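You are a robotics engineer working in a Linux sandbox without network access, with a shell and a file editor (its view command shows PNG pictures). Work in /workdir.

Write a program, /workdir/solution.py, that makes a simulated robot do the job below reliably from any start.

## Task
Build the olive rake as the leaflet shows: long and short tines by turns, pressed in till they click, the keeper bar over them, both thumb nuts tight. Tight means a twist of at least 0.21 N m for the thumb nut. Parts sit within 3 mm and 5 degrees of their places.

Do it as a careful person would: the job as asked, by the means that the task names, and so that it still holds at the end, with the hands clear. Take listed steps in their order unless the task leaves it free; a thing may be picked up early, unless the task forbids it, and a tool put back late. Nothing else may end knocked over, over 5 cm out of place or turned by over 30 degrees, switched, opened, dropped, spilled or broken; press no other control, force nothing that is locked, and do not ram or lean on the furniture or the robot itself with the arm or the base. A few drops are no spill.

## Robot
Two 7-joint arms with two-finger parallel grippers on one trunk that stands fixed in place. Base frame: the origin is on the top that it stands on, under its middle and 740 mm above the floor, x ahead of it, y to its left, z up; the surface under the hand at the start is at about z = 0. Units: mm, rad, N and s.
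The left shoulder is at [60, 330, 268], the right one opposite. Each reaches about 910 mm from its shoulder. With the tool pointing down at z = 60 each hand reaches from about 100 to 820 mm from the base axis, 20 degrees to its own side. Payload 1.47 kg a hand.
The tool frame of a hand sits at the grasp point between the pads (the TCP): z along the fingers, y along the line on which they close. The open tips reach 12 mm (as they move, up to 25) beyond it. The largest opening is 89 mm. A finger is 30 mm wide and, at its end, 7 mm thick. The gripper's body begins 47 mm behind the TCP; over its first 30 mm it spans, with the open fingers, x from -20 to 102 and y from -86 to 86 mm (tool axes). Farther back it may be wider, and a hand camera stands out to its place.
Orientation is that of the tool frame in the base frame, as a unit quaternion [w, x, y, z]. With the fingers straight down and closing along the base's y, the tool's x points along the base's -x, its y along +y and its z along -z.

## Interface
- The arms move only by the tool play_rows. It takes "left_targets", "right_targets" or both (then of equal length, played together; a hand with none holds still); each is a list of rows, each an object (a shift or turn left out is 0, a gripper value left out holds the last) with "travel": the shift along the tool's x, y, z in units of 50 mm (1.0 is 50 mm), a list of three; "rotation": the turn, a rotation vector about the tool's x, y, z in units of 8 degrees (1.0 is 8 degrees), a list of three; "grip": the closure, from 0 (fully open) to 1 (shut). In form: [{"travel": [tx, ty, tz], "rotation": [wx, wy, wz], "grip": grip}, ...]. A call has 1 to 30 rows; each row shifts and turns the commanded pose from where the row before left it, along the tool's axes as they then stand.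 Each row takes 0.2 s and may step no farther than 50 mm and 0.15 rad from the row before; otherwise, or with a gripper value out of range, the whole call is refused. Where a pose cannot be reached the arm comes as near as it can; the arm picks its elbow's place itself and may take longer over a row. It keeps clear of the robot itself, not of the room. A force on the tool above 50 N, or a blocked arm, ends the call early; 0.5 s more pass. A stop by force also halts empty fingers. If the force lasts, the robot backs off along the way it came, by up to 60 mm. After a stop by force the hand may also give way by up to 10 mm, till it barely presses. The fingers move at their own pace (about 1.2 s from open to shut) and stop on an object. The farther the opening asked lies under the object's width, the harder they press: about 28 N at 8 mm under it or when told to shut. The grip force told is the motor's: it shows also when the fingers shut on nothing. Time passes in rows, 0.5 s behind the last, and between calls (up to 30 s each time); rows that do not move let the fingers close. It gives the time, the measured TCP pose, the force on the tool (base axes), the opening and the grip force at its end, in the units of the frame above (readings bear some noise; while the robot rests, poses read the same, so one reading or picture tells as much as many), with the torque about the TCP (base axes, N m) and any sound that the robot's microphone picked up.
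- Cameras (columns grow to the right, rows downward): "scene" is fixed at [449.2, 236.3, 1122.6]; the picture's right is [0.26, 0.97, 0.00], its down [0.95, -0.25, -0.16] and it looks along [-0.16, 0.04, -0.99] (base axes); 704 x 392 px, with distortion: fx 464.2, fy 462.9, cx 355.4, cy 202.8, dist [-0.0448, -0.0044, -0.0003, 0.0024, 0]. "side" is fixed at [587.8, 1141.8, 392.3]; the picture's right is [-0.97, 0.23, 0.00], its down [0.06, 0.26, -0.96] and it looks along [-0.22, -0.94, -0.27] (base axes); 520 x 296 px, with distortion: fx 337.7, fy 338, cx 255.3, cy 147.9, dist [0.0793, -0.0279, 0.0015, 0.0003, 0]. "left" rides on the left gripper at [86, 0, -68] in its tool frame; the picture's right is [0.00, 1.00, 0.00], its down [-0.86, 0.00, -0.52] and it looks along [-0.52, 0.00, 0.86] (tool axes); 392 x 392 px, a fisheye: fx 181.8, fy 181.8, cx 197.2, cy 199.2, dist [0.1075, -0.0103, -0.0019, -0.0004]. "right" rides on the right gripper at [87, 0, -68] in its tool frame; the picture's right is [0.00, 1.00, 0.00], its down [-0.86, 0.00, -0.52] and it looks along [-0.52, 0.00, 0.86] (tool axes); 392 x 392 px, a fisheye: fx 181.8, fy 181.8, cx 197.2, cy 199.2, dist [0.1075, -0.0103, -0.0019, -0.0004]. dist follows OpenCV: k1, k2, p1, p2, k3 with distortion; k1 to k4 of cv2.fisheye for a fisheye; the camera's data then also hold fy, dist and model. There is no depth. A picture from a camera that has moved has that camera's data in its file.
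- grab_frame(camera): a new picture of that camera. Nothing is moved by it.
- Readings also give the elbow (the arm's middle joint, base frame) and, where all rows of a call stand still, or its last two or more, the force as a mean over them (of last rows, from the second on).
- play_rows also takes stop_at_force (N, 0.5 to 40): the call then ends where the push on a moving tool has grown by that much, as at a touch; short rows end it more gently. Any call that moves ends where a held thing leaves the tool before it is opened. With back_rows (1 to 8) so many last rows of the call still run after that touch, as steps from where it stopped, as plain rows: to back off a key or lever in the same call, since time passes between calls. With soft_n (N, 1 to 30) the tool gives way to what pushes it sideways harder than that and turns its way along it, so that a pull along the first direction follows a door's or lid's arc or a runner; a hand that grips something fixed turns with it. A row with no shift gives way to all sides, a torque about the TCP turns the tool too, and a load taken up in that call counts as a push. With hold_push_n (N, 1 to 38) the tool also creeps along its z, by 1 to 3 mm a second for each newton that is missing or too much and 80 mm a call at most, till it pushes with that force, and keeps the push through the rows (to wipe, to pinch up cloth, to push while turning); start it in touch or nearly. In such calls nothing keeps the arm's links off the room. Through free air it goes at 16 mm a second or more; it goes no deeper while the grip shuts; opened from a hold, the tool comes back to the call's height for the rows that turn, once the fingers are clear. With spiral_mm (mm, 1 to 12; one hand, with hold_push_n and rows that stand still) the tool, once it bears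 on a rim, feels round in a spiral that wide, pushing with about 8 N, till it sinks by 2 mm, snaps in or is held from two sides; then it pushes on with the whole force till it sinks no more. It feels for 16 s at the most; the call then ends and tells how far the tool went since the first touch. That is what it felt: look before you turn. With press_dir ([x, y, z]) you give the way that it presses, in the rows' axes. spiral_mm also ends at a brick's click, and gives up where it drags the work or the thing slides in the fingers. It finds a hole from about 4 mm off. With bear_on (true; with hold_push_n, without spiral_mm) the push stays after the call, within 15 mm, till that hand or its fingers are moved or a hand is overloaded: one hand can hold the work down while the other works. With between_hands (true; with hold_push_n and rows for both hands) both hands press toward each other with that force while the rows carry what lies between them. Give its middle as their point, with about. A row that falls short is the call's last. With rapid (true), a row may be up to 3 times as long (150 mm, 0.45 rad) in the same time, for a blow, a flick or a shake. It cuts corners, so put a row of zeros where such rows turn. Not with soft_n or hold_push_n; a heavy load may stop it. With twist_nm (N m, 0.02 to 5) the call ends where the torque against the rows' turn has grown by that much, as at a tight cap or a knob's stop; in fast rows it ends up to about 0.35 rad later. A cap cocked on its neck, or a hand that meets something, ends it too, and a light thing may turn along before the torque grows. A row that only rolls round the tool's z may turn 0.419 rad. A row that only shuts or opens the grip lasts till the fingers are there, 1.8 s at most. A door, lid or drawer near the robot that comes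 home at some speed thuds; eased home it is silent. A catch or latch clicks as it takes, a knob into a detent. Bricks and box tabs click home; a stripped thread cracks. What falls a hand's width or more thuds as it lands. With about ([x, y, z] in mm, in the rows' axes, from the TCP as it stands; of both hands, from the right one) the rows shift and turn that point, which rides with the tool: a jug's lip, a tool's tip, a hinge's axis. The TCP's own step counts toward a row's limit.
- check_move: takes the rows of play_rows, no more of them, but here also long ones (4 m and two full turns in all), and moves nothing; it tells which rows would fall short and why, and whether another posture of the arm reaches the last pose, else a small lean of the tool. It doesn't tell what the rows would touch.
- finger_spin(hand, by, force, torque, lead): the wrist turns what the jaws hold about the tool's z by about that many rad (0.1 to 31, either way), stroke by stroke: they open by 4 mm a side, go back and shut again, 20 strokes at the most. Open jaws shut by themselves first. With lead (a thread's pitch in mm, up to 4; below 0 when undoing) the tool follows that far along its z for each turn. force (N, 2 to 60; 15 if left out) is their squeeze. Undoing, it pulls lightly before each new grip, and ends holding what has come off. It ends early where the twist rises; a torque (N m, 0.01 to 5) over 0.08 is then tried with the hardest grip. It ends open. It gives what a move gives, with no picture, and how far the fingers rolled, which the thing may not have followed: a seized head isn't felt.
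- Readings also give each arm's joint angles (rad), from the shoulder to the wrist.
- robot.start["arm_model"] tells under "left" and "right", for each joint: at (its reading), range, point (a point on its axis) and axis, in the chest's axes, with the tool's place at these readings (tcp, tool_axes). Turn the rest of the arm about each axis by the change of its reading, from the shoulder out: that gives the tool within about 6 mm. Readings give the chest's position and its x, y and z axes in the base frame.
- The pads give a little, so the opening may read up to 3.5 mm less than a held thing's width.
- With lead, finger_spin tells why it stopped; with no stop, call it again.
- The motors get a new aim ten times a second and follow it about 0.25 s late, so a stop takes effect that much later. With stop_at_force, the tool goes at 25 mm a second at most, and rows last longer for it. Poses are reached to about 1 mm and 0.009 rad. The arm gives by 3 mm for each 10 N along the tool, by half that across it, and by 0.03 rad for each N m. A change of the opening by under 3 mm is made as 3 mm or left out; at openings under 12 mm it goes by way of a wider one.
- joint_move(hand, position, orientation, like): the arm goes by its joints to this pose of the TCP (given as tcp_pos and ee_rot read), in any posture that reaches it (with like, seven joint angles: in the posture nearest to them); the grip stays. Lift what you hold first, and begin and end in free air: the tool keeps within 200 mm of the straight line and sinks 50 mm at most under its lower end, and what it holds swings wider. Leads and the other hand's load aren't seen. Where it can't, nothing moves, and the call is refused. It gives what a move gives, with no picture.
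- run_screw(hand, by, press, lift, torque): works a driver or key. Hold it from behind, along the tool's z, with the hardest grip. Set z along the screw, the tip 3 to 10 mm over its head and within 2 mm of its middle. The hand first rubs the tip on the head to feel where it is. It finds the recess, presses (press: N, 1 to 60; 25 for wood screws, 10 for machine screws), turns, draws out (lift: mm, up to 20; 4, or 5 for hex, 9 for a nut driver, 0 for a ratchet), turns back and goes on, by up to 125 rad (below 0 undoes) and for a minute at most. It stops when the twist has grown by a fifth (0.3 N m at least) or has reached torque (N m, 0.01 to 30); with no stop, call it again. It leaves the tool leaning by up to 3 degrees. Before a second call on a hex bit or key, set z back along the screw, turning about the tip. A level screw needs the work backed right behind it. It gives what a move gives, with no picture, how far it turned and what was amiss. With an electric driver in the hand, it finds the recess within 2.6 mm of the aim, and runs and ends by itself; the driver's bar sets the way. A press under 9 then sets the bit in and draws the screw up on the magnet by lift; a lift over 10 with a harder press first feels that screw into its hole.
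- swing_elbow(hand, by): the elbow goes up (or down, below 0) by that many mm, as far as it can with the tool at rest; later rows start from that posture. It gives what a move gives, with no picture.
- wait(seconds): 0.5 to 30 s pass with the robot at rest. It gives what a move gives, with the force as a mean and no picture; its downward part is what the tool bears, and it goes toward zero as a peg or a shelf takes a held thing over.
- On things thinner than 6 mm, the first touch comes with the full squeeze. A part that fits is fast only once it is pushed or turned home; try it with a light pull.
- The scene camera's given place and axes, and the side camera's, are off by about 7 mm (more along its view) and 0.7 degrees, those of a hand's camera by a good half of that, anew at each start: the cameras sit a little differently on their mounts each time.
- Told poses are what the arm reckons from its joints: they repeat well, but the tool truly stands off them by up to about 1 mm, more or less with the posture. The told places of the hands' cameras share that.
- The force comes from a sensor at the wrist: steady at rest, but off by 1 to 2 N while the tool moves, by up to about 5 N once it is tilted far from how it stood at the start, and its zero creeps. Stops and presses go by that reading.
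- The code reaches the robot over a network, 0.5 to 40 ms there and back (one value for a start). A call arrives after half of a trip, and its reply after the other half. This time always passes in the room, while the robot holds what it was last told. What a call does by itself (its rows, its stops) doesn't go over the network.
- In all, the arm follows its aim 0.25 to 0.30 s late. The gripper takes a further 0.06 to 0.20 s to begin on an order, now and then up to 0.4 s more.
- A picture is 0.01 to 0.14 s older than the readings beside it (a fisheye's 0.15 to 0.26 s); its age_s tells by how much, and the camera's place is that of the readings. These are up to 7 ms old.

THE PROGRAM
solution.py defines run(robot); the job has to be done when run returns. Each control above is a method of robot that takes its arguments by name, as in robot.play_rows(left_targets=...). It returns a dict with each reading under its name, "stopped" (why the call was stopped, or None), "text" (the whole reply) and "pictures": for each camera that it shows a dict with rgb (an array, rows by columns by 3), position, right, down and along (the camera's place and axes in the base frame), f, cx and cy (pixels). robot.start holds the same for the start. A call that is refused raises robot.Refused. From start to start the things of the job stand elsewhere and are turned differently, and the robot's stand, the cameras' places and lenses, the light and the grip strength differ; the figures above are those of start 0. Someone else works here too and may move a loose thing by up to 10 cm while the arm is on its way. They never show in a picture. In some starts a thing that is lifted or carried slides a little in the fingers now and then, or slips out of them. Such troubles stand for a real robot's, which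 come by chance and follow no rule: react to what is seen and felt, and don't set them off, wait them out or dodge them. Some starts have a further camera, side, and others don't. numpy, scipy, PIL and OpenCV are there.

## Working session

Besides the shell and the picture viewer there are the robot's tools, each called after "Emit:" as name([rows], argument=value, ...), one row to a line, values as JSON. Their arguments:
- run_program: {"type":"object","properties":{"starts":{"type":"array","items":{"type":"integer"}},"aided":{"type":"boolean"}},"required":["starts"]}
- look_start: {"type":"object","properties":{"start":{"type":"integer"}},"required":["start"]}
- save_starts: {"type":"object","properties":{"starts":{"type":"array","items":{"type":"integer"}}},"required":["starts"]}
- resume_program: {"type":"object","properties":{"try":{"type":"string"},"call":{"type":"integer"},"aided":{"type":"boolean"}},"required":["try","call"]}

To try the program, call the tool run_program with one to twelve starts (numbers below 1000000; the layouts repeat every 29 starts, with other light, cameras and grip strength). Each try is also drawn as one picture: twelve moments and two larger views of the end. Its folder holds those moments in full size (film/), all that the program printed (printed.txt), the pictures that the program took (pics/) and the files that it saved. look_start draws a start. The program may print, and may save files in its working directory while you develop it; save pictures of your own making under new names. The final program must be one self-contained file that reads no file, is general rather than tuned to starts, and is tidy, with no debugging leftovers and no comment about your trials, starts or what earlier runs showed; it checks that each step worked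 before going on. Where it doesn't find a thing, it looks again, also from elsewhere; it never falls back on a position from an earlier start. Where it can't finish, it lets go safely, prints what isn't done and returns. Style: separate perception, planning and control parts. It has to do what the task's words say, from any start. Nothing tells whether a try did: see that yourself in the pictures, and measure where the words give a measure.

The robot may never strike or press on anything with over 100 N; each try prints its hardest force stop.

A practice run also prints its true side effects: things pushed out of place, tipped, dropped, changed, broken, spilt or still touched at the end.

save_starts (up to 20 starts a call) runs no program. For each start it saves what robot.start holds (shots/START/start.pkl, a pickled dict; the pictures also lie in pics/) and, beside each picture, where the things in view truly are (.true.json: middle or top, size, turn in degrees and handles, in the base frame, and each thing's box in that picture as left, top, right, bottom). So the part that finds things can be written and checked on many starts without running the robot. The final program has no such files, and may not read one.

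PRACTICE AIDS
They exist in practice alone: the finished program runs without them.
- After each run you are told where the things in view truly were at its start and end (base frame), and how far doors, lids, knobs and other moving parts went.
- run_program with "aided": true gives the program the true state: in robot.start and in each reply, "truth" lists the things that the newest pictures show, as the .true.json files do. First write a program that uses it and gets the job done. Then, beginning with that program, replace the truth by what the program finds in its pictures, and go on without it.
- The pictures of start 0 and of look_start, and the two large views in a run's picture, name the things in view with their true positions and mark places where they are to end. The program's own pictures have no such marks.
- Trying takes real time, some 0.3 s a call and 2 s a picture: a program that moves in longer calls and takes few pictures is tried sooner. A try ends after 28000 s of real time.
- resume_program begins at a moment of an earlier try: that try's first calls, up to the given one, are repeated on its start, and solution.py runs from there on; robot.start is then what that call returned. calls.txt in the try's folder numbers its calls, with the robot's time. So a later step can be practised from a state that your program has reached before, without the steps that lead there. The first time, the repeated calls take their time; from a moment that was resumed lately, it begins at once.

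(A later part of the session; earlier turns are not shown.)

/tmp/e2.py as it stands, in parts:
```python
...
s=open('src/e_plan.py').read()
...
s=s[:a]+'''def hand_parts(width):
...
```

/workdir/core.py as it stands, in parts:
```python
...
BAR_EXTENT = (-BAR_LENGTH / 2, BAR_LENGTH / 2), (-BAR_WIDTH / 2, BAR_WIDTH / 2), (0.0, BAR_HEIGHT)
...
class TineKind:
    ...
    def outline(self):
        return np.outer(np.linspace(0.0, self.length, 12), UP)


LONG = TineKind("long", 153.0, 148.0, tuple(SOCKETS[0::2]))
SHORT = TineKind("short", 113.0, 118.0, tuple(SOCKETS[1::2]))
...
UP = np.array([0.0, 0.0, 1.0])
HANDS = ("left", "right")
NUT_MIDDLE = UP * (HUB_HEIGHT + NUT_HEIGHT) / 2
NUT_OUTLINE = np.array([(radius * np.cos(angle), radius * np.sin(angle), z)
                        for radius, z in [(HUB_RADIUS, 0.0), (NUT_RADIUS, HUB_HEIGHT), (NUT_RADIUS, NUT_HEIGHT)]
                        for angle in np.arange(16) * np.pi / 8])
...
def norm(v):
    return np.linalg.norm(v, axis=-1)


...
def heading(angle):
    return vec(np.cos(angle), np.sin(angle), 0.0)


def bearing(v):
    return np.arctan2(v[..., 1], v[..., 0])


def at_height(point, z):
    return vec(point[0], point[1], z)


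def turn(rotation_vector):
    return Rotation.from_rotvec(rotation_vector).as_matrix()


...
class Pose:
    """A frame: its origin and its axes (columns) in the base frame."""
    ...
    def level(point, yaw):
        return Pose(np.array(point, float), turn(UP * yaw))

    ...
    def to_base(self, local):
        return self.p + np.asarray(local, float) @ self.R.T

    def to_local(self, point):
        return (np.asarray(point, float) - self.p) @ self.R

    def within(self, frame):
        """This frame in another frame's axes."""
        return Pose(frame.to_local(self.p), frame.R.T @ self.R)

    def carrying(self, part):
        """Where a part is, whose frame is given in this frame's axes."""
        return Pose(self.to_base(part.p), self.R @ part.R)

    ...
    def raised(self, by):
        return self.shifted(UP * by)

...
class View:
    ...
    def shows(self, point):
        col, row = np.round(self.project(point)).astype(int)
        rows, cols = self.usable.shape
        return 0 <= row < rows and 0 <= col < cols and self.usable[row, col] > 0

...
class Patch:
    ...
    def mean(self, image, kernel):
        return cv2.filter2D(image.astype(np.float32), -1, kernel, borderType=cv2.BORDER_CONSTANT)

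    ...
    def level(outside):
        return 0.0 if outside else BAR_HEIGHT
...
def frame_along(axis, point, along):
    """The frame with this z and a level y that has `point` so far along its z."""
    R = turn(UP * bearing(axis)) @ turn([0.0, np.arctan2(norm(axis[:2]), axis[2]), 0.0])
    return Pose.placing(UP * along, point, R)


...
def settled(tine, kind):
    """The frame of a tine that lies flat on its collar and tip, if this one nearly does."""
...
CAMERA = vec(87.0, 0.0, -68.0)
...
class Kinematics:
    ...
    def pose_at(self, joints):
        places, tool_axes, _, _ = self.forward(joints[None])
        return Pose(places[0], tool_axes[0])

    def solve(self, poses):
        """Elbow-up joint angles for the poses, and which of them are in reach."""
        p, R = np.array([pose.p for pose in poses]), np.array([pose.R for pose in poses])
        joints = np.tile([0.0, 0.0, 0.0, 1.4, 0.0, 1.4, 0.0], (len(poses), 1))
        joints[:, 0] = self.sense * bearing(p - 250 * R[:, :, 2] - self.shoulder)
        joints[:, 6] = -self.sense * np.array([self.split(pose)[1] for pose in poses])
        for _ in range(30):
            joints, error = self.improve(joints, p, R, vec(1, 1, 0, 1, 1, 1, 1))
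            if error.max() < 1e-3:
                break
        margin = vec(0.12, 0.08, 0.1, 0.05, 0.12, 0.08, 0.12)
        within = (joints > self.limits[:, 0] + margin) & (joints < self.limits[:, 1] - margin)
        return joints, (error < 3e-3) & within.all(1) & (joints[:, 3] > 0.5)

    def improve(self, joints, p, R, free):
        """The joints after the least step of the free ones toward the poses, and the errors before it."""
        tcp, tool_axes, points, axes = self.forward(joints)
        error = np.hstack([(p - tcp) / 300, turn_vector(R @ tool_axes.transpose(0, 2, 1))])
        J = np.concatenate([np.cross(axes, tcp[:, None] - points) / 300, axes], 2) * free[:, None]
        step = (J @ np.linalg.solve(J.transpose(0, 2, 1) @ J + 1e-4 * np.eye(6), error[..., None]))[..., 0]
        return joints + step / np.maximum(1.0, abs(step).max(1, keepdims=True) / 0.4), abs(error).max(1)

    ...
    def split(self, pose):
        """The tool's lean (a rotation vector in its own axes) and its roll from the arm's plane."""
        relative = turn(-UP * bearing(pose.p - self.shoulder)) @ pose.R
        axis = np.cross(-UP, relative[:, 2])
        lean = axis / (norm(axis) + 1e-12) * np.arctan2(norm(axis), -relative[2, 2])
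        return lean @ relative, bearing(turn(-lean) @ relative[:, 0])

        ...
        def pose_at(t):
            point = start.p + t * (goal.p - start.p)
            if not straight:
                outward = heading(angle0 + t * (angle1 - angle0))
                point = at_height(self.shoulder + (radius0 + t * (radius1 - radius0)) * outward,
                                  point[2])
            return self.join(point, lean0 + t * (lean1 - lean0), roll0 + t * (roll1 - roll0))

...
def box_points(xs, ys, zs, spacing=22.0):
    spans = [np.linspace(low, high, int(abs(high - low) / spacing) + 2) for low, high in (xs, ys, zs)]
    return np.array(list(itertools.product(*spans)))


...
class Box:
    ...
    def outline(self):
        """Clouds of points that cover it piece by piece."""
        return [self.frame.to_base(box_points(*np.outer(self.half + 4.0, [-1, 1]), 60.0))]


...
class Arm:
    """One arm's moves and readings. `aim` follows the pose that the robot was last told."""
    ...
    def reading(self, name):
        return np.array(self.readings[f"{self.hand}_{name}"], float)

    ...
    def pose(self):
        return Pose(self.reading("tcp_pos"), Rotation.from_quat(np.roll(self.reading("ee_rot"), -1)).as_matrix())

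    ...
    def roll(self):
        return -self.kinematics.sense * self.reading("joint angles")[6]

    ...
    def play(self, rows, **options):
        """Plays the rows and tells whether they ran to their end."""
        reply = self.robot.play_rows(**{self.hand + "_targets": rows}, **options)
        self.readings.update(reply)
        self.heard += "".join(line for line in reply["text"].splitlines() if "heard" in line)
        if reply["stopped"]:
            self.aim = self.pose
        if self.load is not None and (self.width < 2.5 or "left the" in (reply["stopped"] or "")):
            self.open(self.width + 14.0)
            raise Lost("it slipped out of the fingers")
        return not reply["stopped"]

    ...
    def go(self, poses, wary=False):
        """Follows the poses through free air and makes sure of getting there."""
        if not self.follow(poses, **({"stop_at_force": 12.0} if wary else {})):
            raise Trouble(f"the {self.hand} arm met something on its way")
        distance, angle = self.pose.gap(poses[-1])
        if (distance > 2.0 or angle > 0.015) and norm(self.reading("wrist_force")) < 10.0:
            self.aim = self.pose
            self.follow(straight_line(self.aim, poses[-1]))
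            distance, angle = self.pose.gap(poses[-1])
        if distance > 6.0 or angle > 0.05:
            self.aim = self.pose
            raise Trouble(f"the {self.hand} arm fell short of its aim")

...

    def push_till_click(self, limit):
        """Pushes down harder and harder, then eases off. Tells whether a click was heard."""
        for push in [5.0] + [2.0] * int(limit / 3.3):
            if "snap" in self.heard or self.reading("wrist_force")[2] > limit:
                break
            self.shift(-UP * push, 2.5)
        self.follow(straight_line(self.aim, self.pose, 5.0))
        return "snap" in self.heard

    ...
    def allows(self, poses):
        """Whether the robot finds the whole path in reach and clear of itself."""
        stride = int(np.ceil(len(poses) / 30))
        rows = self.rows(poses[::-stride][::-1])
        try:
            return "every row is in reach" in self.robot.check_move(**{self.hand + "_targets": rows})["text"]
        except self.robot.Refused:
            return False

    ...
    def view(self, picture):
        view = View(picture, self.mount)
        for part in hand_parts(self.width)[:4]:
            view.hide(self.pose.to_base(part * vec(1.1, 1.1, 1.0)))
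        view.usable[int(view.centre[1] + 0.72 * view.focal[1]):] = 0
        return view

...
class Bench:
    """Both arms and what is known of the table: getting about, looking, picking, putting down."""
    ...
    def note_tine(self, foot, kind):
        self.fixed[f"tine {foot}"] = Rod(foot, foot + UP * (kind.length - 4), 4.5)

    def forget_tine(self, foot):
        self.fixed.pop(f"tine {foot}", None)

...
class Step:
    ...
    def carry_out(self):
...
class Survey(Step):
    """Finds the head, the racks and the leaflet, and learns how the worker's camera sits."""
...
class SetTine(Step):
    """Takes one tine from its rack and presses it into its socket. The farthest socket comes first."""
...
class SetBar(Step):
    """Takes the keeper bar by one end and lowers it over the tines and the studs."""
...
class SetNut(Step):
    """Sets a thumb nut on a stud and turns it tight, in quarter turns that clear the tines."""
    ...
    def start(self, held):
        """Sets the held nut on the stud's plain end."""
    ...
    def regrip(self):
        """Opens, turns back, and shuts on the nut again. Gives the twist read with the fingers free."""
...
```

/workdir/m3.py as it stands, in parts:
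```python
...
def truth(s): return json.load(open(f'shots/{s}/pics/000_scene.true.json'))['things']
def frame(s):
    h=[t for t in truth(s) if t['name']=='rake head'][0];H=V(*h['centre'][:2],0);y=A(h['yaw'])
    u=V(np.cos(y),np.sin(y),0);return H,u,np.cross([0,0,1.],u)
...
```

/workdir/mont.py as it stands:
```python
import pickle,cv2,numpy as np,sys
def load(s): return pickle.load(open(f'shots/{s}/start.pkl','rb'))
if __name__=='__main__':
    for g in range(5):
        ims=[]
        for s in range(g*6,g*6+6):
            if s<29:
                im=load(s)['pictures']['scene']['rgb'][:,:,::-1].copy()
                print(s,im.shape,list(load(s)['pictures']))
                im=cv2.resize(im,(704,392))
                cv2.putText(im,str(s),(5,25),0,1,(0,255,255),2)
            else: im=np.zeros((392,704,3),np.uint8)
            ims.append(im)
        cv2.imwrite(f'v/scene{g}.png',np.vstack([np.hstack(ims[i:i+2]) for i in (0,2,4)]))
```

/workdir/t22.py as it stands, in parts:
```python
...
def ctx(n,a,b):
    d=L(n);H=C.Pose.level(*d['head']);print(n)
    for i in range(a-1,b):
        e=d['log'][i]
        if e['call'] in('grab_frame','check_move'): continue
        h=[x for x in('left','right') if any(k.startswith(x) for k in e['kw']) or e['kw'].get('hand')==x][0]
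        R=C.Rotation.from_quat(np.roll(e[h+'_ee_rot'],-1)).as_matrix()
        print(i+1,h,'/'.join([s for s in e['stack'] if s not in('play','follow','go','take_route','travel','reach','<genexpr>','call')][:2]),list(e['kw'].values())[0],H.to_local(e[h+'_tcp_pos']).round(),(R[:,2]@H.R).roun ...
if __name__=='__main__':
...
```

```bash
cd /workdir && cat src/c_find.py src/d_tine.py
```

```text
def climb(score, spread, rounds=5, count=400):
    """The offsets, searched within about `spread`, at which score(offsets) peaks, and that peak."""
    random = np.random.default_rng(0)
    middle, spread = np.zeros(len(spread)), np.array(spread, float)
    for _ in range(rounds):
        trials = middle + spread * random.uniform(-1, 1, (count, len(spread)))
        best = trials[np.argsort(score(trials))[-count // 25:]]
        middle, spread = best.mean(0), np.maximum(2.5 * best.std(0), 0.25 * spread)
    return middle, float(score(middle[None])[0])


def edge_score(view, image, inner, outer, scale):
    """How plainly the image stands higher at the inner points than at their outer partners."""
    (high, seen_in), (low, seen_out) = view.sample(image, inner), view.sample(image, outer)
    seen = seen_in & seen_out
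    return (np.tanh((high - low) / scale) * seen).sum(-1) / np.maximum(seen.sum(-1), seen.shape[-1] / 3)


def vividness(rgb):
    """High on orange, yellow and brass, lower on wood, about 0 on grey and green."""
    rgb = cv2.GaussianBlur(rgb.astype(np.float32), (0, 0), 0.6)
    return (rgb[..., 0] - rgb[..., 2]) / (rgb[..., 0] + rgb[..., 2] + 25.0)


def darkness(rgb):
    return -np.log(cv2.GaussianBlur(rgb[..., 0].astype(np.float32), (0, 0), 0.6) + 20.0)


def tine_score(view, image, feet, axes, kind, span=(0.0, 1.0), band=1.3):
    """How well the sides of tines with these feet and axes (N x 3) show in a vividness image."""
    start = SHANK + COLLAR + 10.0
    along = start + (kind.length - 4.0 - start) * np.linspace(*span, 12)
    middles = feet[:, None] + along[:, None] * axes[:, None]
    side = np.cross(axes[:, None], middles - view.position)
    side /= norm(side)[..., None]
    radius = kind.radius(along)[:, None]
    return np.minimum(*(edge_score(view, image, middles + sign * (radius - band) * side,
                                   middles + sign * (radius + band) * side, 0.12) for sign in (-1, 1)))


def find_rack(view, head, side):
    """The kind and the feet of the tines that stand in line beyond this end of the head."""
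    image, best = vividness(view.rgb), (0.0, None, None)
    for kind in (LONG, SHORT):
        row = side * RACK_PITCH * np.arange(len(kind.sockets))

        def feet(places):
            u, n = places[:, :1] + row, places[:, 1:] + 0 * row
            return head.to_base(np.stack([u, n, 0 * u + RACK_Z - SHANK], -1))

        def score(places, band=1.3):
            points = feet(places).reshape(-1, 3)
            scores = tine_score(view, image, points, np.tile(UP, (len(points), 1)), kind, band=band)
            return scores.reshape(len(places), -1).mean(1)

        grid = np.array(list(itertools.product(side * np.arange(200, 300, 2.0), np.arange(-40, 31, 2.0))))
        rough = grid[np.argmax(score(grid, 2.5))]
        offsets, fit = climb(lambda trials: score(rough + trials), [2.5, 2.5])
        # Five short tines would also fit in a row of six long ones.
        if fit > 0.4 and fit * len(row) * kind.length > best[0]:
            best = (fit * len(row) * kind.length, kind, list(feet((rough + offsets)[None])[0]))
    return best[1:] if best[0] else None


def find_leaflet_front(view, head):
    """For each strip along the head, how far behind it the view shows the bare table."""
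    patch = Patch(view, Pose(head.to_base([0, 250, 0]), head.R), 450, 195, 5.0)
    wood = max(view.typical(vividness(view.rgb), 85), 0.25)
    taken = patch.ring_mean((vividness(patch.rgb) < 0.6 * wood) | ~patch.seen, 0.0, 12.0) > 0.4
    taken[-4:] = True
    return np.array([250 + patch.ys[np.argmax(taken[:, abs(patch.xs - u) <= 45].any(1))]
                     for u in LEAFLET_STRIPS])


def find_bar(view, around, half_x, half_y):
    """The rough frame of a dark bar that lies on the table, and a score from 0 to 1."""
    patch = Patch(view, around.raised(BAR_HEIGHT), half_x + 200, half_y + 200, 5.0)
    rgb = patch.smooth(patch.rgb, 3.0)
    wood = np.percentile(rgb[..., 0][patch.seen], 60) if patch.seen.any() else 255.0
    grey = 1 - ramp(np.ptp(rgb, axis=-1) / (rgb.max(-1) + 20.0), 0.18, 0.32)
    dark = grey * (1 - ramp(rgb[..., 0] / wood, 0.55, 0.75)) * patch.seen
    frame, score = best_strip(patch, dark, BAR_LENGTH, BAR_WIDTH, 30.0, np.radians(np.arange(0, 180, 2.0)))
    return Pose(at_height(frame.p, 0.0), frame.R), score


def bar_edges(eye, band):
    """Pairs of points inside and outside the bar's outline and holes, in its own frame."""
    def level(outside):
        return 0.0 if outside else BAR_HEIGHT
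    pairs = []
    for sign in (-1, 1):
        y, x = sign * BAR_WIDTH / 2, sign * BAR_LENGTH / 2
        z = level(sign * eye[1] > BAR_WIDTH / 2)
        pairs += [((u, y - sign * band, z), (u, y + sign * band, z)) for u in np.linspace(-162, 162, 19)]
        z = level(sign * eye[0] > BAR_LENGTH / 2)
        pairs += [((x - sign * band, n, z), (x + sign * band, n, z)) for n in np.linspace(-12, 12, 9)]
    return np.array(pairs).transpose(1, 0, 2)


def fit_bar(view, frame, spread):
    """The bar's frame near the given one (spread: three shifts, three turns), and the fit."""
    image = darkness(view.rgb)
    for band, share in ((4.0, 1.0), (1.5, 0.3)):
        inner, outer = bar_edges(frame.to_local(view.position), band)

        def score(trials):
            R = frame.R @ turn(trials[:, 3:])
            origin = frame.to_base(trials[:, :3])[:, None]
            return edge_score(view, image, origin + inner @ R.transpose(0, 2, 1),
                              origin + outer @ R.transpose(0, 2, 1), 0.5)
        offsets, fit = climb(score, share * np.array(spread))
        frame = Pose(frame.to_base(offsets[:3]), frame.R @ turn(offsets[3:]))
    return frame, fit


def fit_nut(view, face, reach):
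    """The middle of the nut's top face near the origin of the frame `face`, or None."""
    patch = Patch(view, face, reach + 25, reach + 25, 0.5)
    rgb = patch.smooth(patch.rgb, 0.5)
    level = np.log(rgb[..., 1] + 15.0)
    yellow = level - np.log(rgb[..., 2] + 15.0)
    mean = patch.ring_mean(level, 6.5, 12.5)
    spread = np.sqrt(np.maximum(patch.ring_mean(level ** 2, 6.5, 12.5) - mean ** 2, 0.0))
    beyond = [patch.ring_mean(image, 6.5, 12.5) - patch.ring_mean(image, 17.0, 22.0) for image in (level, yellow)]
    score = (ramp(mean - patch.ring_mean(level, 0.0, 3.0) - 1.5 * spread, 0.0, 1.5)
             * ramp(np.hypot(beyond[0], 1.5 * beyond[1]), 0.08, 0.3)
             * (patch.ring_mean(yellow, 6.5, 12.5) > 0.2))
    score *= np.hypot(*np.meshgrid(patch.xs, patch.ys)) <= reach
    row, col = np.unravel_index(np.argmax(score), score.shape)
    if score[row, col] < 0.1:
        return None
    x, y, _ = fit_circle(patch, level, patch.xs[col], patch.ys[row], NUT_BORE, 2.0)
    return face.to_base([x, y, 0.0])


def part_likeness(view):
    """From 0 on wood and on all that is duller, to 1 on the colours of tines and nuts."""
    vivid = vividness(view.rgb)
    wood = view.typical(vivid, 75)
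    _, green, blue = np.moveaxis(view.rgb.astype(np.float32), -1, 0)
    bright = max(1.25 * view.typical(green, 75), 190.0)
    glare = ramp(green, bright, bright + 20.0) * ramp(green - blue, 30.0, 60.0)
    return np.maximum(ramp(vivid, wood, wood + 0.45 * (1 - wood)), glare).astype(np.float32)


def tine_likeness(view):
    """Like part_likeness, without all that is broader than a tine."""
    disc = cv2.getStructuringElement(cv2.MORPH_ELLIPSE, (13, 13))
    return cv2.morphologyEx(part_likeness(view), cv2.MORPH_TOPHAT, disc)


def find_spots(view, around, half_x, half_y):
    """Spots of a part's colour, laid out on the table, as (place, length, breadth)."""
    patch = Patch(view, around.raised(10.0), half_x, half_y, 2.0)
    likeness = cv2.remap(part_likeness(view), patch.pixels, None, cv2.INTER_LINEAR) * patch.seen
    contours, _ = cv2.findContours((likeness > 0.45).astype(np.uint8), cv2.RETR_EXTERNAL,
                                   cv2.CHAIN_APPROX_SIMPLE)
    boxes = [cv2.minAreaRect(contour) for contour in contours]
    return [(at_height(patch.point(round(row), round(col)), 0.0),
             patch.step * (max(size) + 1), patch.step * (min(size) + 1))
            for (col, row), size, _ in boxes]


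class Hull:
    """The space that has a part's colour from whichever side it is seen."""

    def __init__(self, views, images):
        self.views, self.images = views, images

    def filling(self, points):
        """From 0 in free air to 1 within a part, for rows of points."""
        values, seen = np.swapaxes([view.sample(image, points)
                                    for view, image in zip(self.views, self.images)], 0, 1)
        return (values * seen).sum(0) / np.maximum(seen.sum(0), 2.0) * (points[..., 2] > -2.0)

    def filled_points(self, place, reach, height, step):
        span = np.arange(-reach, reach, step)
        grid = place + np.stack(np.meshgrid(span, span, np.arange(step / 2, height, step)), -1)
        filling = self.filling(grid)
        return grid[filling > max(0.4, 0.75 * filling.max())]

    def best_line(self, place, length):
        """The middle and the direction of the fullest line of this length near the place."""
        points = self.filled_points(place, 170.0, 190.0, 3.0)
        if len(points) < 20:
            return None
        starts, ends = np.random.default_rng(0).choice(points, (2, 2000))
        axes = ends - starts + (norm(ends - starts) < 10.0)[:, None] * 20.0 * UP
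        axes /= norm(axes)[:, None]
        along = np.linspace(-length, length, 81)
        sums = np.cumsum(self.filling(starts[:, None] + along[:, None] * axes[:, None]) ** 2, 1)
        line, first = np.unravel_index(np.argmax(sums[:, 40:] - sums[:, :-40]), (len(axes), 41))
        return starts[line] + along[first + 20] * axes[line], axes[line]


class TineTemplate:
    """A tine's silhouette in one view, to be tried at places near a given one."""

    def __init__(self, view, image, kind, tine, upto=None):
        self.view, self.image = view, image
        sight = tine.to_base(UP * (upto or kind.length) / 2) - view.position
        slope = np.clip(np.tan(np.arccos(abs(sight @ tine.R[:, 2]) / norm(sight))), 0.3, 5.0)
        self.along = np.arange(-6.0 - 10.0 / slope, upto or kind.length + 10.0, 2.5)
        self.across = np.arange(-12.0, 12.1, 1.5)
        sections = np.arange(0.5, kind.length, 1.0)
        ahead = np.maximum(abs(self.along[:, None, None] - sections) - 0.5, 0.0) * slope
        inside = (kind.radius(sections) - np.hypot(ahead, self.across[:, None])).max(-1)
        self.shape = cv2.GaussianBlur(ramp(inside, -1.0, 1.0), (0, 0), 0.7).ravel()

    def match(self, feet, axes):
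        """The correlation, from -1 to 1, for tines with these feet and axes (N x 3 each)."""
        middles = feet[:, None] + self.along[:, None] * axes[:, None]
        side = np.cross(axes[:, None], middles - self.view.position)
        side /= norm(side)[..., None]
        points = middles[:, :, None] + self.across[:, None] * side[:, :, None]
        values, seen = self.view.sample(self.image, points.reshape(len(feet), -1, 3))
        share = seen.mean(1)
        a, b = ((x - (x * seen).mean(1, keepdims=True) / (share[:, None] + 1e-6)) * seen
                for x in (values, self.shape))
        correlation = (a * b).mean(1) / (np.sqrt((a * a).mean(1) * (b * b).mean(1)) + 2e-3)
        return correlation * ramp(share, 0.2, 0.6)


def frame_along(axis, point, along):
    """The frame with this z and a level y that has `point` so far along its z."""
    R = turn(UP * bearing(axis)) @ turn([0.0, np.arctan2(norm(axis[:2]), axis[2]), 0.0])
    return Pose.placing(UP * along, point, R)


def fit_fallen_tine(views, place, kind):
    """The frame (z from foot to tip) of a tine that lies, leans or stands near the place, or None."""
    hull, half = Hull(views, [tine_likeness(view) for view in views]), kind.length / 2
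    line = hull.best_line(place, kind.length)
    best = (0.55, None)
    for sense in (1.0, -1.0) if line else ():
        rough = frame_along(sense * line[1], line[0], half)
        templates = [TineTemplate(view, image, kind, rough) for view, image in zip(views, hull.images)]

        def feet_and_axes(trials):
            axes = turn(trials[:, 3:] @ rough.R.T[:2]) @ rough.R[:, 2]
            return rough.to_base(UP * half + trials[:, :3]) - half * axes, axes

        offsets, fit = climb(lambda trials: np.mean([template.match(*feet_and_axes(trials))
                                                     for template in templates], 0),
                             [4.0, 4.0, 14.0, 0.06, 0.06], rounds=7, count=300)
        if fit > best[0]:
            (foot,), (axis,) = feet_and_axes(offsets[None])
            best = (fit, settled(frame_along(axis, foot, 0.0), kind))
    return best[1]


def settled(tine, kind):
    """The frame of a tine that lies flat on its collar and tip, if this one nearly does."""
    collar = SHANK + COLLAR / 2
    slope = (3.0 - COLLAR_RADIUS) / (kind.length - 3.0 - collar)
    height = COLLAR_RADIUS + slope * (kind.length / 2 - collar)
    middle = at_height(tine.to_base(UP * kind.length / 2), height)
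    flat = frame_along(heading(bearing(tine.R[:, 2])) + UP * slope, middle, kind.length / 2)
    above = (tine.to_base(kind.outline) - flat.to_base(kind.outline))[:, 2]
    return flat if above.max() < 4.0 else tine.raised(max(0.0, -tine.to_base(kind.outline)[:, 2].min()))


def fit_held_tine(view, pose, held, kind):
    """The frame, in tool axes, of a hanging tine that may have swung about the pads; and the fit."""
    pads = vec(held.p[0], 0.0, 12.0)
    swings = turn(np.outer(np.radians(np.arange(-25.0, 25.0, 0.1)), [0, 1, 0]))
    feet, axes = pads + swings @ (held.p - pads), swings @ held.R
    template = TineTemplate(view, vividness(view.rgb), kind, pose.carrying(held), 60.0)
    fits = template.match(pose.to_base(feet), axes[:, :, 2] @ pose.R.T)
    best = np.argmax(fits)
    return Pose(feet[best], axes[best]), fits[best]


class NutPicture:
    """A nut near a place as one view shows it, to be compared with nuts that lie in various ways."""

    def __init__(self, view, likeness, place):
        self.frame = frame_along(view.position - place, place, 0.0)
        patch = Patch(view, self.frame, 30.0, 30.0, 1.0)
        brass = cv2.remap(likeness, patch.pixels, None, cv2.INTER_LINEAR)
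        places = np.stack(np.meshgrid(patch.xs, patch.ys), -1)
        middle = np.zeros(2)
        for _ in range(3):
            inside = (brass > 0.5) & (norm(places - middle) < 21.0) & patch.seen
            middle = np.average(places, (0, 1), inside + 1e-9)
        self.clear = inside.sum() > 250 and patch.seen[norm(places - middle) < 18.0].mean() > 0.9
        self.middle = self.frame.to_base([*middle, 0.0])
        level = np.log(patch.rgb[..., 1] + 15.0)
        dark = ramp(patch.ring_mean(level, 5.0, 7.0) - level, 0.15, 0.7) * (norm(places - middle) < 13.0)
        self.brass, self.dark, self.places = brass[patch.seen], dark[patch.seen], places[patch.seen] - middle

    def match(self, axes):
        """How well the outline and the bore of nuts with these axes match, up to about 1."""
        (x, y), axes = self.places.T, axes @ self.frame.R
        lean, facing = norm(axes[:, :2])[:, None] + 1e-6, abs(axes[:, 2:]) + 0.02
        along = (x * axes[:, :1] + y * axes[:, 1:2]) / lean + lean * (NUT_MIDDLE[2] - 0.5)
        across = (y * axes[:, :1] - x * axes[:, 1:2]) / lean
        shape = 0.0
        for radius, low, high in [(HUB_RADIUS, 0.0, HUB_HEIGHT), (NUT_RADIUS, HUB_HEIGHT, NUT_HEIGHT)]:
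            beyond = abs(along - lean * (low + high) / 2) - lean * (high - low) / 2
            rim = facing * np.sqrt(np.maximum(radius ** 2 - across ** 2, 0.0))
            shape = np.maximum(shape, ramp(np.minimum(rim - beyond, radius - abs(across)), -1.0, 1.0))
        mouth = lean * NUT_HEIGHT * (axes[:, 2:] > 0.0)
        bore = ramp(NUT_BORE - np.hypot((along - mouth) / facing, across), -1.0, 1.0)
        return 0.85 * correlation(shape, self.brass) + 0.15 * correlation(bore, self.dark)


def correlation(templates, values):
    templates, values = templates - templates.mean(1, keepdims=True), values - values.mean()
    return templates @ values / (norm(templates) * norm(values) + 1.0)


def fit_fallen_nut(views, place, tilts):
    """The frame (z from hub to face) of a nut that lies near the place at one of the tilts, or None."""
    images = [part_likeness(view) for view in views]
    points = Hull(views, images).filled_points(place, 40.0, 50.0, 2.0)
    if len(points) < 200:
        return None
    pictures = [NutPicture(view, image, np.median(points, 0)) for view, image in zip(views, images)]
    pictures = [picture for picture in pictures if picture.clear]
    if len(pictures) < 2:
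        return None
    across = np.vstack([picture.frame.R.T[:2] for picture in pictures])
    middles = np.repeat([picture.middle for picture in pictures], 2, 0)
    middle = np.linalg.lstsq(across, (across * middles).sum(1), rcond=None)[0]
    axes = np.array([np.sin(tilt) * heading(yaw) + np.cos(tilt) * UP
                     for tilt in np.radians(tilts) for yaw in np.radians(np.arange(0, 360, 8))])
    fits = np.mean([picture.match(axes) for picture in pictures], 0)
    nut = frame_along(axes[np.argmax(fits)], middle, NUT_MIDDLE[2])
    lowest = nut.to_base(NUT_OUTLINE)[:, 2].min()
    floor = min((0.0, PLATE_Z, RACK_Z), key=lambda floor: abs(floor + 2.0 - lowest))
    return nut.raised(floor - lowest) if fits.max() > 0.65 else None
```

```bash
cd /workdir && cat t2.py m3.py lg.py lv.py t31.py ed.py | head -150; ls runs | tail -5; ls runs/$(ls runs | tail -1) | head
```

```text
import pickle,numpy as np,core as C,sys,time
from mont import load
from m3 import frame
np.set_printoptions(precision=2,suppress=True,linewidth=170)
def job(s):
    class R: start=load(s);Refused=Exception
    j=C.Bench(R);H,u,n=frame(s)
    j.head=C.Pose.level(C.at_height(H,0),C.bearing(np.array(u)))
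    if j.head.R[:,1]@j.head.p<0: j.head=C.Pose.level(j.head.p,j.head.yaw+np.pi)
    j.worker,j.helper=sorted(j.arms,key=lambda a:j.head.to_local(a.kinematics.shoulder)[1])
    j.fixed.update(C.surroundings(j.head));j.fixed.update(C.leaflet_room(j.head,[60.0]*10))
    j.fixed["racks"] = C.Box(j.head, (-450, 450), (-40, 20), (0, 170))
    return j
if __name__=='__main__':
  for s in (0,1,2,4):
    j=job(s);arm=j.helper;sh=arm.kinematics.shoulder
    print(s,arm.hand,sh,arm.pose.p,arm.kinematics.limits.round(2).tolist())
    for ang in (-165,-155,-140,-120,-100,-80):
        a=np.radians(ang)*np.sign(sh[1])
        g=arm.kinematics.join(C.at_height(sh+320*C.heading(a),400),np.zeros(3),0.0)
        m=j.mover(arm);path=arm.kinematics.sweep(arm.pose,g,arm.roll)
        print(ang,g.p,m.clearance([g]),m.clearance(path).round())
from dev import *
from mont import load
import json
def truth(s): return json.load(open(f'shots/{s}/pics/000_scene.true.json'))['things']
def frame(s):
    h=[t for t in truth(s) if t['name']=='rake head'][0];H=V(*h['centre'][:2],0);y=A(h['yaw'])
    u=V(np.cos(y),np.sin(y),0);return H,u,np.cross([0,0,1.],u)
if __name__=='__main__':
  ims=[]
  for s in [0,1,2,4,5,10]:
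    c=load(s)['pictures']['scene'];H,u,n=frame(s)
    im=warp(c,H,u,-n,(-1000,1000),(-600,500),2.5)[:,:,::-1].copy()
    for x in range(-1000,1000,100): cv2.line(im,(int((x+1000)/2.5),0),(int((x+1000)/2.5),999),(255,255,0) if x else (0,0,255),1)
    for z in range(-600,500,100): cv2.line(im,(0,int((600+z)/2.5)),(999,int((600+z)/2.5)),(255,255,0) if z else (0,0,255),1)
    ims.append(im)
  cv2.imwrite('v/a.png',np.vstack([np.hstack(ims[i:i+2]) for i in(0,2,4)]))
  for s in range(29):
    H,u,n=frame(s);f=lambda p:np.round([(V(*p[:2],0)-H)@u,(V(*p[:2],0)-H)@n]).astype(int).tolist()
    print(s,'L',f([60,330]),'R',f([60,-330]),'O',f([0,0]),[(t['name'][:5],f(t['centre']),int((t['yaw']-np.degrees(np.arctan2(u[1],u[0]))+90)%180-90) if 'nut' not in t['name'] else '') for t in truth(s) if t['name'] in('keeper bar','thumb nut','leaflet')])
import pickle,glob,numpy as np,core as C,cv2
np.set_printoptions(precision=2,suppress=True,linewidth=170)
def L(name):
    d=pickle.load(open(sorted(glob.glob(f'/workdir/runs/*{name}/log.pkl'))[-1],'rb'));return d
def job_at(d,i):
    "a Job with the readings as they stood after call i"
    class R: start=dict(d['start']);Refused=Exception
    j=C.Bench(R)
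    for e in d['log'][:i]: j.arms[0].readings.update({k:v for k,v in e.items() if k.startswith(('left','right'))})
    for a in j.arms: a.aim=a.pose;a.mount=d['mount'][a.hand]
    j.head=C.Pose.level(*d['head']);j.worker,j.helper=sorted(j.arms,key=lambda a:j.head.to_local(a.kinematics.shoulder)[1])
    j.fixed.update(C.surroundings(j.head));return j
from lg import *
import sys
# lv.py run from to : list calls
def show(d,a,b,skip=('check_move','grab_frame')):
    H=C.Pose.level(*d['head']);h=job_at(d,1).worker.hand
    for i in range(a,min(b,len(d['log']))):
        e=d['log'][i]
        for n in d.get('notes',[]):
            if n[0]==i:
                r=n[2];print('   >',n[1],r if isinstance(r,str) or r is None else (H.to_local(r[0]).round(1),(r[1][:,2]@H.R).round(2),*np.round(r[2:],2)) if isinstance(r,tuple) else H.to_local(r).round(1))
        if e['call'] in skip or e['stack'][1]=='look': continue
        hh=h if any(k.startswith(h) for k in e['kw']) or not any(k.endswith('targets') for k in e['kw']) else [x for x in('left','right') if x!=h][0]
        st=[s for s in e['stack'] if s not in('play','follow','shift','go','carry_out','run','attempt','<genexpr>','take_route','travel','reach','call')][:2]
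        print(i+1,'/'.join(st),*list(e['kw'].values())[:2],'' if hh==h else 'HELPER',*(H.to_local(e[hh+'_tcp_pos']).round(1) if hh+'_tcp_pos' in e else ''),'w',e.get(hh+'_width'),'S' if e.get('stopped') else '','' if 'heard' not in e.get('text','') else 'HEARD')
if __name__=='__main__': show(L(sys.argv[1]),int(sys.argv[2]),int(sys.argv[3]),() if len(sys.argv)>4 else ('check_move','grab_frame'))
# t31.py run [from to]: printed notes, fits and the truth of loose parts, by step
from lg import *
import sys
d=L(sys.argv[1]);H=C.Pose.level(*d['head']);a,b=(map(int,sys.argv[2:4]) if sys.argv[2:] else (0,1e9))
a,b=(int(sys.argv[2]),int(sys.argv[3])) if sys.argv[2:] else (0,1e9)
for n in d['notes']:
    if not a<=n[0]<=b or n[1]=='fit_held_tine': continue
    r=n[2]
    if isinstance(r,str):
        if 'STOP' not in r: print(n[0],r[:80])
        continue
    tr=next((e['truth'] for e in d['log'][:n[0]][::-1] if e.get('truth')),[])
    p=None if r is None else r[0] if isinstance(r,tuple) else r
    key={'fit_fallen_tine':'tine','fit_bar':'bar'}.get(n[1],'nut')
    ref=p if p is not None else n[4]
    if p is not None and key=='tine': ref=p+60*r[1][:,2]
    near=min((t for t in tr if key in t['name']),key=lambda t:C.norm(np.array(t['centre'])-ref),default=None) if ref is not None else None
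    print(n[0],'  ',n[1][4:],None if p is None else H.to_local(p).round(),(r[1][:,2]@H.R).round(2) if isinstance(r,tuple) and key!='bar' else '','| true',near and (near['name'][:5],H.to_local(near['centre']).round(),near['tilt']))
def sub(f,a,b,n=1):
    s=open('/workdir/src/'+f).read();assert s.count(a)>=1,(f,a);assert n==0 or s.count(a)==n,(f,a,s.count(a));open('/workdir/src/'+f,'w').write(s.replace(a,b))
026_start15
026_start16
026_start18
026_start9
027_start0
calls.txt
film
film.png
log.pkl
pics
printed.txt
solution.py
```

```bash
cd /workdir && ls -la --time-style=full-iso runs | tail -15; cat runs/027_start0/printed.txt; diff runs/027_start0/solution.py solution.py | head -20; tail -3 runs/027_start0/calls.txt
```

```text
drwxr-xr-x  4 agent agent 4096 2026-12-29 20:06:29.523422842 +0000 024_start4
drwxr-xr-x  4 agent agent 4096 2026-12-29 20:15:06.767444658 +0000 024_start6
drwxr-xr-x  4 agent agent 4096 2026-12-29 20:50:01.203532998 +0000 025_start10
drwxr-xr-x  4 agent agent 4096 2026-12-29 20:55:00.819545635 +0000 025_start2
drwxr-xr-x  4 agent agent 4096 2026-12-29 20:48:31.463529213 +0000 025_start21
drwxr-xr-x  4 agent agent 4096 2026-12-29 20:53:44.455542415 +0000 025_start7
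drwxr-xr-x  4 agent agent 4096 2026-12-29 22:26:00.855775931 +0000 026_start11
drwxr-xr-x  4 agent agent 4096 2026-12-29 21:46:55.243676997 +0000 026_start12
drwxr-xr-x  4 agent agent 4096 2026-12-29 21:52:47.439691852 +0000 026_start13
drwxr-xr-x  4 agent agent 4096 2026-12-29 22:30:47.863788036 +0000 026_start14
drwxr-xr-x  4 agent agent 4096 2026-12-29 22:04:25.119721279 +0000 026_start15
drwxr-xr-x  4 agent agent 4096 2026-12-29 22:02:35.303716647 +0000 026_start16
drwxr-xr-x  4 agent agent 4096 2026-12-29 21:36:03.707649516 +0000 026_start18
drwxr-xr-x  4 agent agent 4096 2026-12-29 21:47:24.835678245 +0000 026_start9
drwxr-xr-x  4 agent agent 4096 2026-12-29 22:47:14.579829654 +0000 027_start0
real 31 s, cpu 1 s
699a700,701
> CLOSE = 7.0            # the hand feels its way where it passes by something as close as this
> FEELING_STEP = 3.0     # a row so short makes even a blow on something rigid harmless
762c764
<         """How far the elbow strays from its top place at each pose, as the robot moves its joints least."""
---
>         """How far the elbow strays or twists from its top place, as the robot moves its joints least."""
767,768c769,771
<         elbows = [self.forward(angles)[2][:, 3] for angles in (np.vstack(track[2::2]), self.solve(poses)[0])]
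<         return norm(elbows[0] - elbows[1])
---
>         angles = np.vstack(track[2::2])
>         elbows = [self.forward(posture)[2][:, 3] for posture in (angles, self.solve(poses)[0])]
>         return np.maximum(norm(elbows[0] - elbows[1]), 130.0 * abs(angles[:, 2]))
852,862c855,867
<     parts = []
<     for side in (-1, 1):
<         parts.append(np.vstack([box_points((-15, 15), (side * half, side * (half + 7)), (tip, tip)),
<                                 box_points((-15, 15), (side * half, side * (half + 13)), (-14, 5))]))
<         parts.append(np.vstack([box_points((-18, 18), (side * half, side * (half + 24)), (-25, -25)),
32 32.7 s play_rows
33 33.5 s play_rows
34 33.5 s grab_frame
```

```bash
cd /workdir && cat > mock.py <<'E'
# kinematic mock: the planner and the steps run against an ideal robot with true perception
import sys,time,copy,numpy as np,core as C
from core import *
from mont import load
from m3 import truth,frame
np.set_printoptions(precision=2,suppress=True,linewidth=170)
FRONTS=np.array([430,400,150,150,150,150,150,150,430,430.])
class Refused(Exception): pass
class Part:
    def __init__(s,name,pose,outline,width): s.name,s.pose,s.outline,s.width=name,pose,outline,width; s.done=False
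class Mock:
    Refused=Refused
    def __init__(s,n):
        s.start=load(n);s.r=dict(s.start);s.clock=0;s.calls=0;s.held={};s.slow=0
        s.arms={h:Arm(None,h,s.r) for h in HANDS}
        H,u,_=frame(n);s.head=Pose.level(H,bearing(np.array(u)))
        if s.head.R[:,1]@s.head.p<0: s.head=Pose.level(H,s.head.yaw+np.pi)
        s.parts=[];s.racks={}
        for t in truth(n):
            if t['name']=='keeper bar': s.parts.append(Part('bar',Pose.level(at_height(t['centre'],0),np.radians(t['yaw'])),box_points(*BAR_EXTENT,10.),32))
            if t['name']=='thumb nut': s.parts.append(Part('nut',Pose.level(at_height(t['centre'],0),0),NUT_OUTLINE,29))
        long_side=np.sign(np.mean([s.head.to_local(t['centre'])[0] for t in truth(n) if 'long' in t['name'] and 'rack' not in t['name']]))
        for kind,u0,side in((LONG,235,long_side),(SHORT,242,-long_side)):
            s.racks[side]=kind,[s.head.to_base([side*(u0+34*i),-10,12]) for i in range(len(kind.sockets))]
            s.parts+=[Part(kind.name,Pose.level(f,0),np.outer(np.linspace(0,kind.length,40),UP),6.3) for f in s.racks[side][1]]
    def set(s,h,P,q):
        s.r[h+'_tcp_pos']=P.p;s.r[h+'_ee_rot']=np.roll(Rotation.from_matrix(P.R).as_quat(),1);s.r[h+'_joint angles']=q
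        if s.held.get(h): s.held[h][0].pose=P.carrying(s.held[h][1])
    def reply(s,text='',stopped=None): s.calls+=1;return dict(s.r,text=text,stopped=stopped,clock=s.clock)
    def play_rows(s,**kw):
        h=[h for h in HANDS if h+'_targets' in kw][0];a=s.arms[h];P=a.pose;q=a.reading('joint angles');stack=[sys._getframe(i).f_code.co_name for i in range(1,6)]
        assert 0<len(kw[h+'_targets'])<=30
        stopped=None
        for row in kw[h+'_targets']:
            t=np.array(row.get('travel',[0,0,0]))*50.;w=np.radians(8)*np.array(row.get('rotation',[0,0,0]))
            if norm(t)>50.01 or norm(w)>(0.4191 if norm(w[:2])<1e-9 and norm(t[:2])<1e-9 else .1501): raise Refused(f'row too long {t} {w} {stack}')
            dt=max(.2,norm(t)/25) if 'stop_at_force' in kw else .2;s.clock+=dt
            if 'go_far' in stack and 'stop_at_force' in kw: s.slow+=1
            P=Pose(P.to_base(t),P.R@turn(w))
            for _ in range(3): q=a.kinematics.improve(q[None],P.p,P.R,np.ones(7))[0][0]
            s.set(h,P,q)
            if 'stop_at_force' in kw and s.held.get(h):
                p=s.held[h][0];pts=p.pose.to_base(p.outline);u,n,_=s.head.to_local(p.pose.p)
                floor=0
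                if p.name in('long','short') and p.pose.R[2,2]>.99: floor=100 if abs(u)<115 and abs(n)<4 else 12 if abs(n+10)<4 else 0
                if p.name=='bar' and abs(u)<5 and abs(n)<5: floor=130
                if p.name=='nut' and abs(abs(u)-152)<5 and abs(n)<5: floor=150
                if pts[:,2].min()<floor and P.R[2]@t<0: P=P.raised(floor-pts[:,2].min());s.set(h,P,q);stopped='changed';break
            if 'grip' in row:
                w=88.9*(1-row['grip']);s.clock+=.6
                if w<1:
                    pad=P.to_base([0,0,15]);d=[norm(p.pose.to_base(p.outline)-pad).min() for p in s.parts];p=s.parts[np.argmin(d)]
                    if min(d)<22: w=p.width;s.held[h]=p,p.pose.within(P)
                elif s.held.get(h):
                    p=s.held.pop(h)[0]
                    if p.pose.to_base(p.outline)[:,2].min()<3:
                        if p.name=='nut':
                            ax=p.pose.R[:,2];m=p.pose.to_base(NUT_MIDDLE);ax=UP*np.sign(ax[2]) if abs(ax[2])>.7 else heading(bearing(ax))
                            p.pose=frame_along(ax,m,10.5);p.pose=p.pose.raised(-p.pose.to_base(NUT_OUTLINE)[:,2].min())
                        elif p.name=='bar': p.pose=Pose.level(at_height(p.pose.p,0),p.pose.yaw)
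                        else: k=LONG if p.name=='long' else SHORT;p.pose=flat(k,p.pose.to_base(UP*k.length/2),bearing(p.pose.R[:,2]))
                s.r[h+'_width']=w
        s.clock+=.5
        return s.reply('heard: snap' if 'push_till_click' in stack else '',stopped)
    def check_move(s,**kw): s.calls+=1;return dict(text='every row is in reach')
    def joint_move(s,hand,position,orientation,like):
        q=np.array(like);s.set(hand,s.arms[hand].kinematics.pose_at(q),q);s.clock+=4;return s.reply()
    def swing_elbow(s,hand,by):
        a=s.arms[hand]
        if not a.twisted: s.set(hand,a.pose,a.kinematics.solve([a.pose])[0][0])
        s.clock+=2;return s.reply()
    def grab_frame(s,camera):
        p=dict(s.start['pictures'][camera])
        if camera!='scene':
            P=s.arms[camera].pose;p.update(position=P.to_base(CAMERA),right=P.R@[0,1,0],down=P.R@[-.857,0,-.515],along=P.R@[-.515,0,.857])
        return dict(pictures={camera:p})
def flat(kind,mid,yaw): return settled(frame_along(heading(yaw),at_height(mid,5),kind.length/2),kind)
def setup(n):
    m=Mock(n);b=Bench(m);b.head=m.head
    b.worker,b.helper=sorted(b.arms,key=lambda a:b.head.to_local(a.kinematics.shoulder)[1])
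    def loose(name): return [p for p in m.parts if p.name in name and p.pose.to_base(p.outline)[:,2].min()<8 and not any(p is h[0] for h in m.held.values())]
    def nearest(name,at): return min(loose(name),key=lambda p:norm(p.pose.to_base(p.outline.mean(0))-at),default=None)
    def spots(view,around,hx,hy):
        out=[]
        for p in loose(('nut','long','short')):
            c=at_height(p.pose.to_base(p.outline.mean(0)),0)
            if view.shows(c) and np.all(abs(around.to_local(c)[:2])<(hx,hy)): out.append((c,)+((32,30) if p.name=='nut' else (120,9)))
        return out
    def bar(view,around,hx,hy):
        p=nearest(('bar',),around.p);return (p.pose,1.) if p and np.all(abs(around.to_local(p.pose.p)[:2])<(hx+200,hy+200)) else (around,0.)
    def nut(view,face,reach):
        for p in m.parts:
            c=p.pose.to_base(UP*8)
            if p.name=='nut' and abs(p.pose.R[2,2])>.9 and norm(c+UP*8-face.p)<reach: return at_height(c,face.p[2])
    def fallen(name,place):
        p=nearest(name,place);return p.pose if p and norm(p.pose.to_base(p.outline.mean(0))-place)<40 else None
    C.find_spots=spots;C.find_bar=bar;C.fit_bar=lambda v,f,s:(f,1.);C.fit_nut=nut;C.find_leaflet_front=lambda v,h:FRONTS
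    C.fit_held_tine=lambda v,p,h,k:(h,1.);C.fit_fallen_tine=lambda v,p,k:fallen((k.name,),p);C.fit_fallen_nut=lambda v,p,t:fallen(('nut',),p)
    C.find_rack=lambda v,h,side:m.racks[side];C.find_head=lambda v:m.head
    C.find_sockets=lambda v,h,s:dict.fromkeys(range(11));C.fit_head_and_mount=lambda s,h:(h,np.zeros(6),.1)
    def stroke(self,rows): self.regrip();self.strokes+=8;return .3*(self.strokes>20)
    SetNut.stroke=stroke
    return m,b
def do(m,step,out):
    c,t,sl=m.clock,time.process_time(),m.slow;said=[];C.print=lambda s:said.append(s.split(': ')[1][:28])
    aside=[];old=Bench.set_aside
    def sa(self,arm): r=old(self,arm);aside.append(('H' if arm is self.helper else 'w')+str(self.head.to_local(r)[:2].round()));return r
    Bench.set_aside=sa
    try: ok=step.carry_out()
    finally: Bench.set_aside=old
    out.append(f"{'' if ok else 'FAILED '}{m.clock-c:.0f}"+(f'/s{m.slow-sl}' if m.slow>sl else '')+(f'/cpu{time.process_time()-t:.0f}' if time.process_time()-t>8 else '')+(str(aside) if aside else '')+(str(said) if said else ''))
    return ok
def skip_tines(m,b,longs=6,shorts=5):
    "as if so many tines had been set"
    for kind,count in((LONG,longs),(SHORT,shorts)):
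        for i in range(count):
            foot=b.racks[kind][i];so=sorted(kind.sockets,reverse=b.head.to_local(foot)[0]<0)[i];seat=b.head.to_base([so,0,100])
            b.forget_tine(foot);b.note_tine(seat,kind);[p for p in m.parts if norm(p.pose.p-foot)<1][0].pose=Pose.level(seat,0)
if __name__=='__main__':
    for n in map(int,sys.argv[2:]):
        m,b=setup(n);out=[];do(m,Survey(b),out)
        if sys.argv[1]=='all':
            for k in (LONG,SHORT):
                for i in range(len(k.sockets)): do(m,SetTine(b,k,i),out)
        else: skip_tines(m,b)
        out.append('|')
        for st in [SetBar(b),SetNut(b,0),SetNut(b,1)]: do(m,st,out)
        print(n,*out,flush=True)
E
export OMP_NUM_THREADS=1 OPENBLAS_NUM_THREADS=1; time python mock.py all 0 1
```

```text
0 85 33 31 27 27 27 26 41 35 34 34 34 | 43 96/s14['w[-140. -185.]'] 70
1 85 33 31 31 31 27 26 44 35 34 34 32 | 45 118/cpu10['w[-220. -145.]'] 124/cpu11['w[-220. -145.]']
real	0m42.606s
user	0m41.423s
sys	0m0.316s
```

```bash
cd /workdir && export OMP_NUM_THREADS=1 OPENBLAS_NUM_THREADS=1; (python mock.py all $(seq 2 2 28) > v/m_a.txt 2>&1 & python mock.py all $(seq 3 2 27) > v/m_b.txt 2>&1; wait); sort -n v/m_a.txt v/m_b.txt | cut -c1-330
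```

```text
2 81 33 31 31 31 31 30 41 31 30 31 30 | 57 66 57
3 80 33 31 27 27 27 26 41 35 34 34 34 | 60 77 151/s35/cpu12['w[-140. -185.]']
4 81 33 31 31 31 31 26 41 31 34 32 30 | 55 63 60
5 87 33 31 31 31 31 26 41 31 34 32 30 | 55 74 55
6 83 33 31 31 31 31 30 41 31 30 31 30 | 63 67 53
7 80 33 31 27 27 27 26 41 35 34 34 34 | 42 120/cpu9['w[-140. -185.]'] 72
8 87 33 31 31 31 31 26 41 31 34 32 30 | 111['w[ 260. -105.]'] 71 55
9 78 33 31 27 27 27 26 41 35 34 34 34 | 57 117/s14['w[-140. -185.]'] 71
10 85 33 31 27 27 27 26 41 35 34 34 34 | 57 73/cpu9 86
11 88/s5 33 31 31 31 27 26 44 35 34 34 32 | 46 58 126['w[-220. -145.]']
12 82 33 31 31 31 31 30 41 31 30 31 30 | 57 62 57
13 81 33 31 31 31 31 30 41 31 30 31 30 | 57 66 54
14 85/s5 33 31 27 27 27 26 41 35 34 34 34 | 56 129/cpu9['w[-140. -185.]'] 141/s35/cpu10['w[-140. -185.]']
15 82 33 31 27 27 27 26 41 35 34 34 34 | 59 115['w[-140. -185.]'] 132['w[-140. -185.]']
16 79 33 31 27 27 27 26 41 35 34 34 34 | 57 125/cpu9['w[-140. -185.]'] 137/s35/cpu10['w[-140. -185.]']
17 80 33 31 27 27 27 26 41 35 34 34 34 | 57 74 164/s35/cpu12['w[-140. -185.]']
18 83 33 31 27 27 27 26 41 35 34 34 34 | 48 134/s14['w[-140. -185.]'] 136['w[-140. -185.]']
19 84 33 31 27 27 27 26 41 35 34 34 34 | 42 63 151/s67/cpu10['w[-140. -185.]']
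20 83 33 31 27 27 27 26 41 35 34 34 34 | 57 123['w[-140. -185.]'] 140/s35/cpu10['w[-140. -185.]']
21 83 33 31 27 27 27 26 41 35 34 34 34 | 58 90/s44 79
22 75 29 27 27 26 27 26 41 31 30 31 30 | 118/s24/cpu31['w[ 100. -145.]'] 64 53
23 82 33 31 31 31 31 30 41 31 30 31 30 | 57 69 54
24 77 33 31 27 27 27 26 41 35 34 34 34 | 58 113['w[-140. -185.]'] 138/s35/cpu11['w[-140. -185.]']
25 84 33 31 27 27 27 26 41 35 34 34 34 | 59 77 139/s14['w[-140. -185.]']
26 82 33 31 31 31 31 30 41 31 30 31 30 | 57 101['w[ 180. -265.]'] 54
27 80 33 31 27 27 27 26 41 35 34 34 34 | 55 84/cpu9 67
28 80 33 31 27 27 27 26 41 35 34 34 34 | 57 118['w[-140. -185.]'] 79
```

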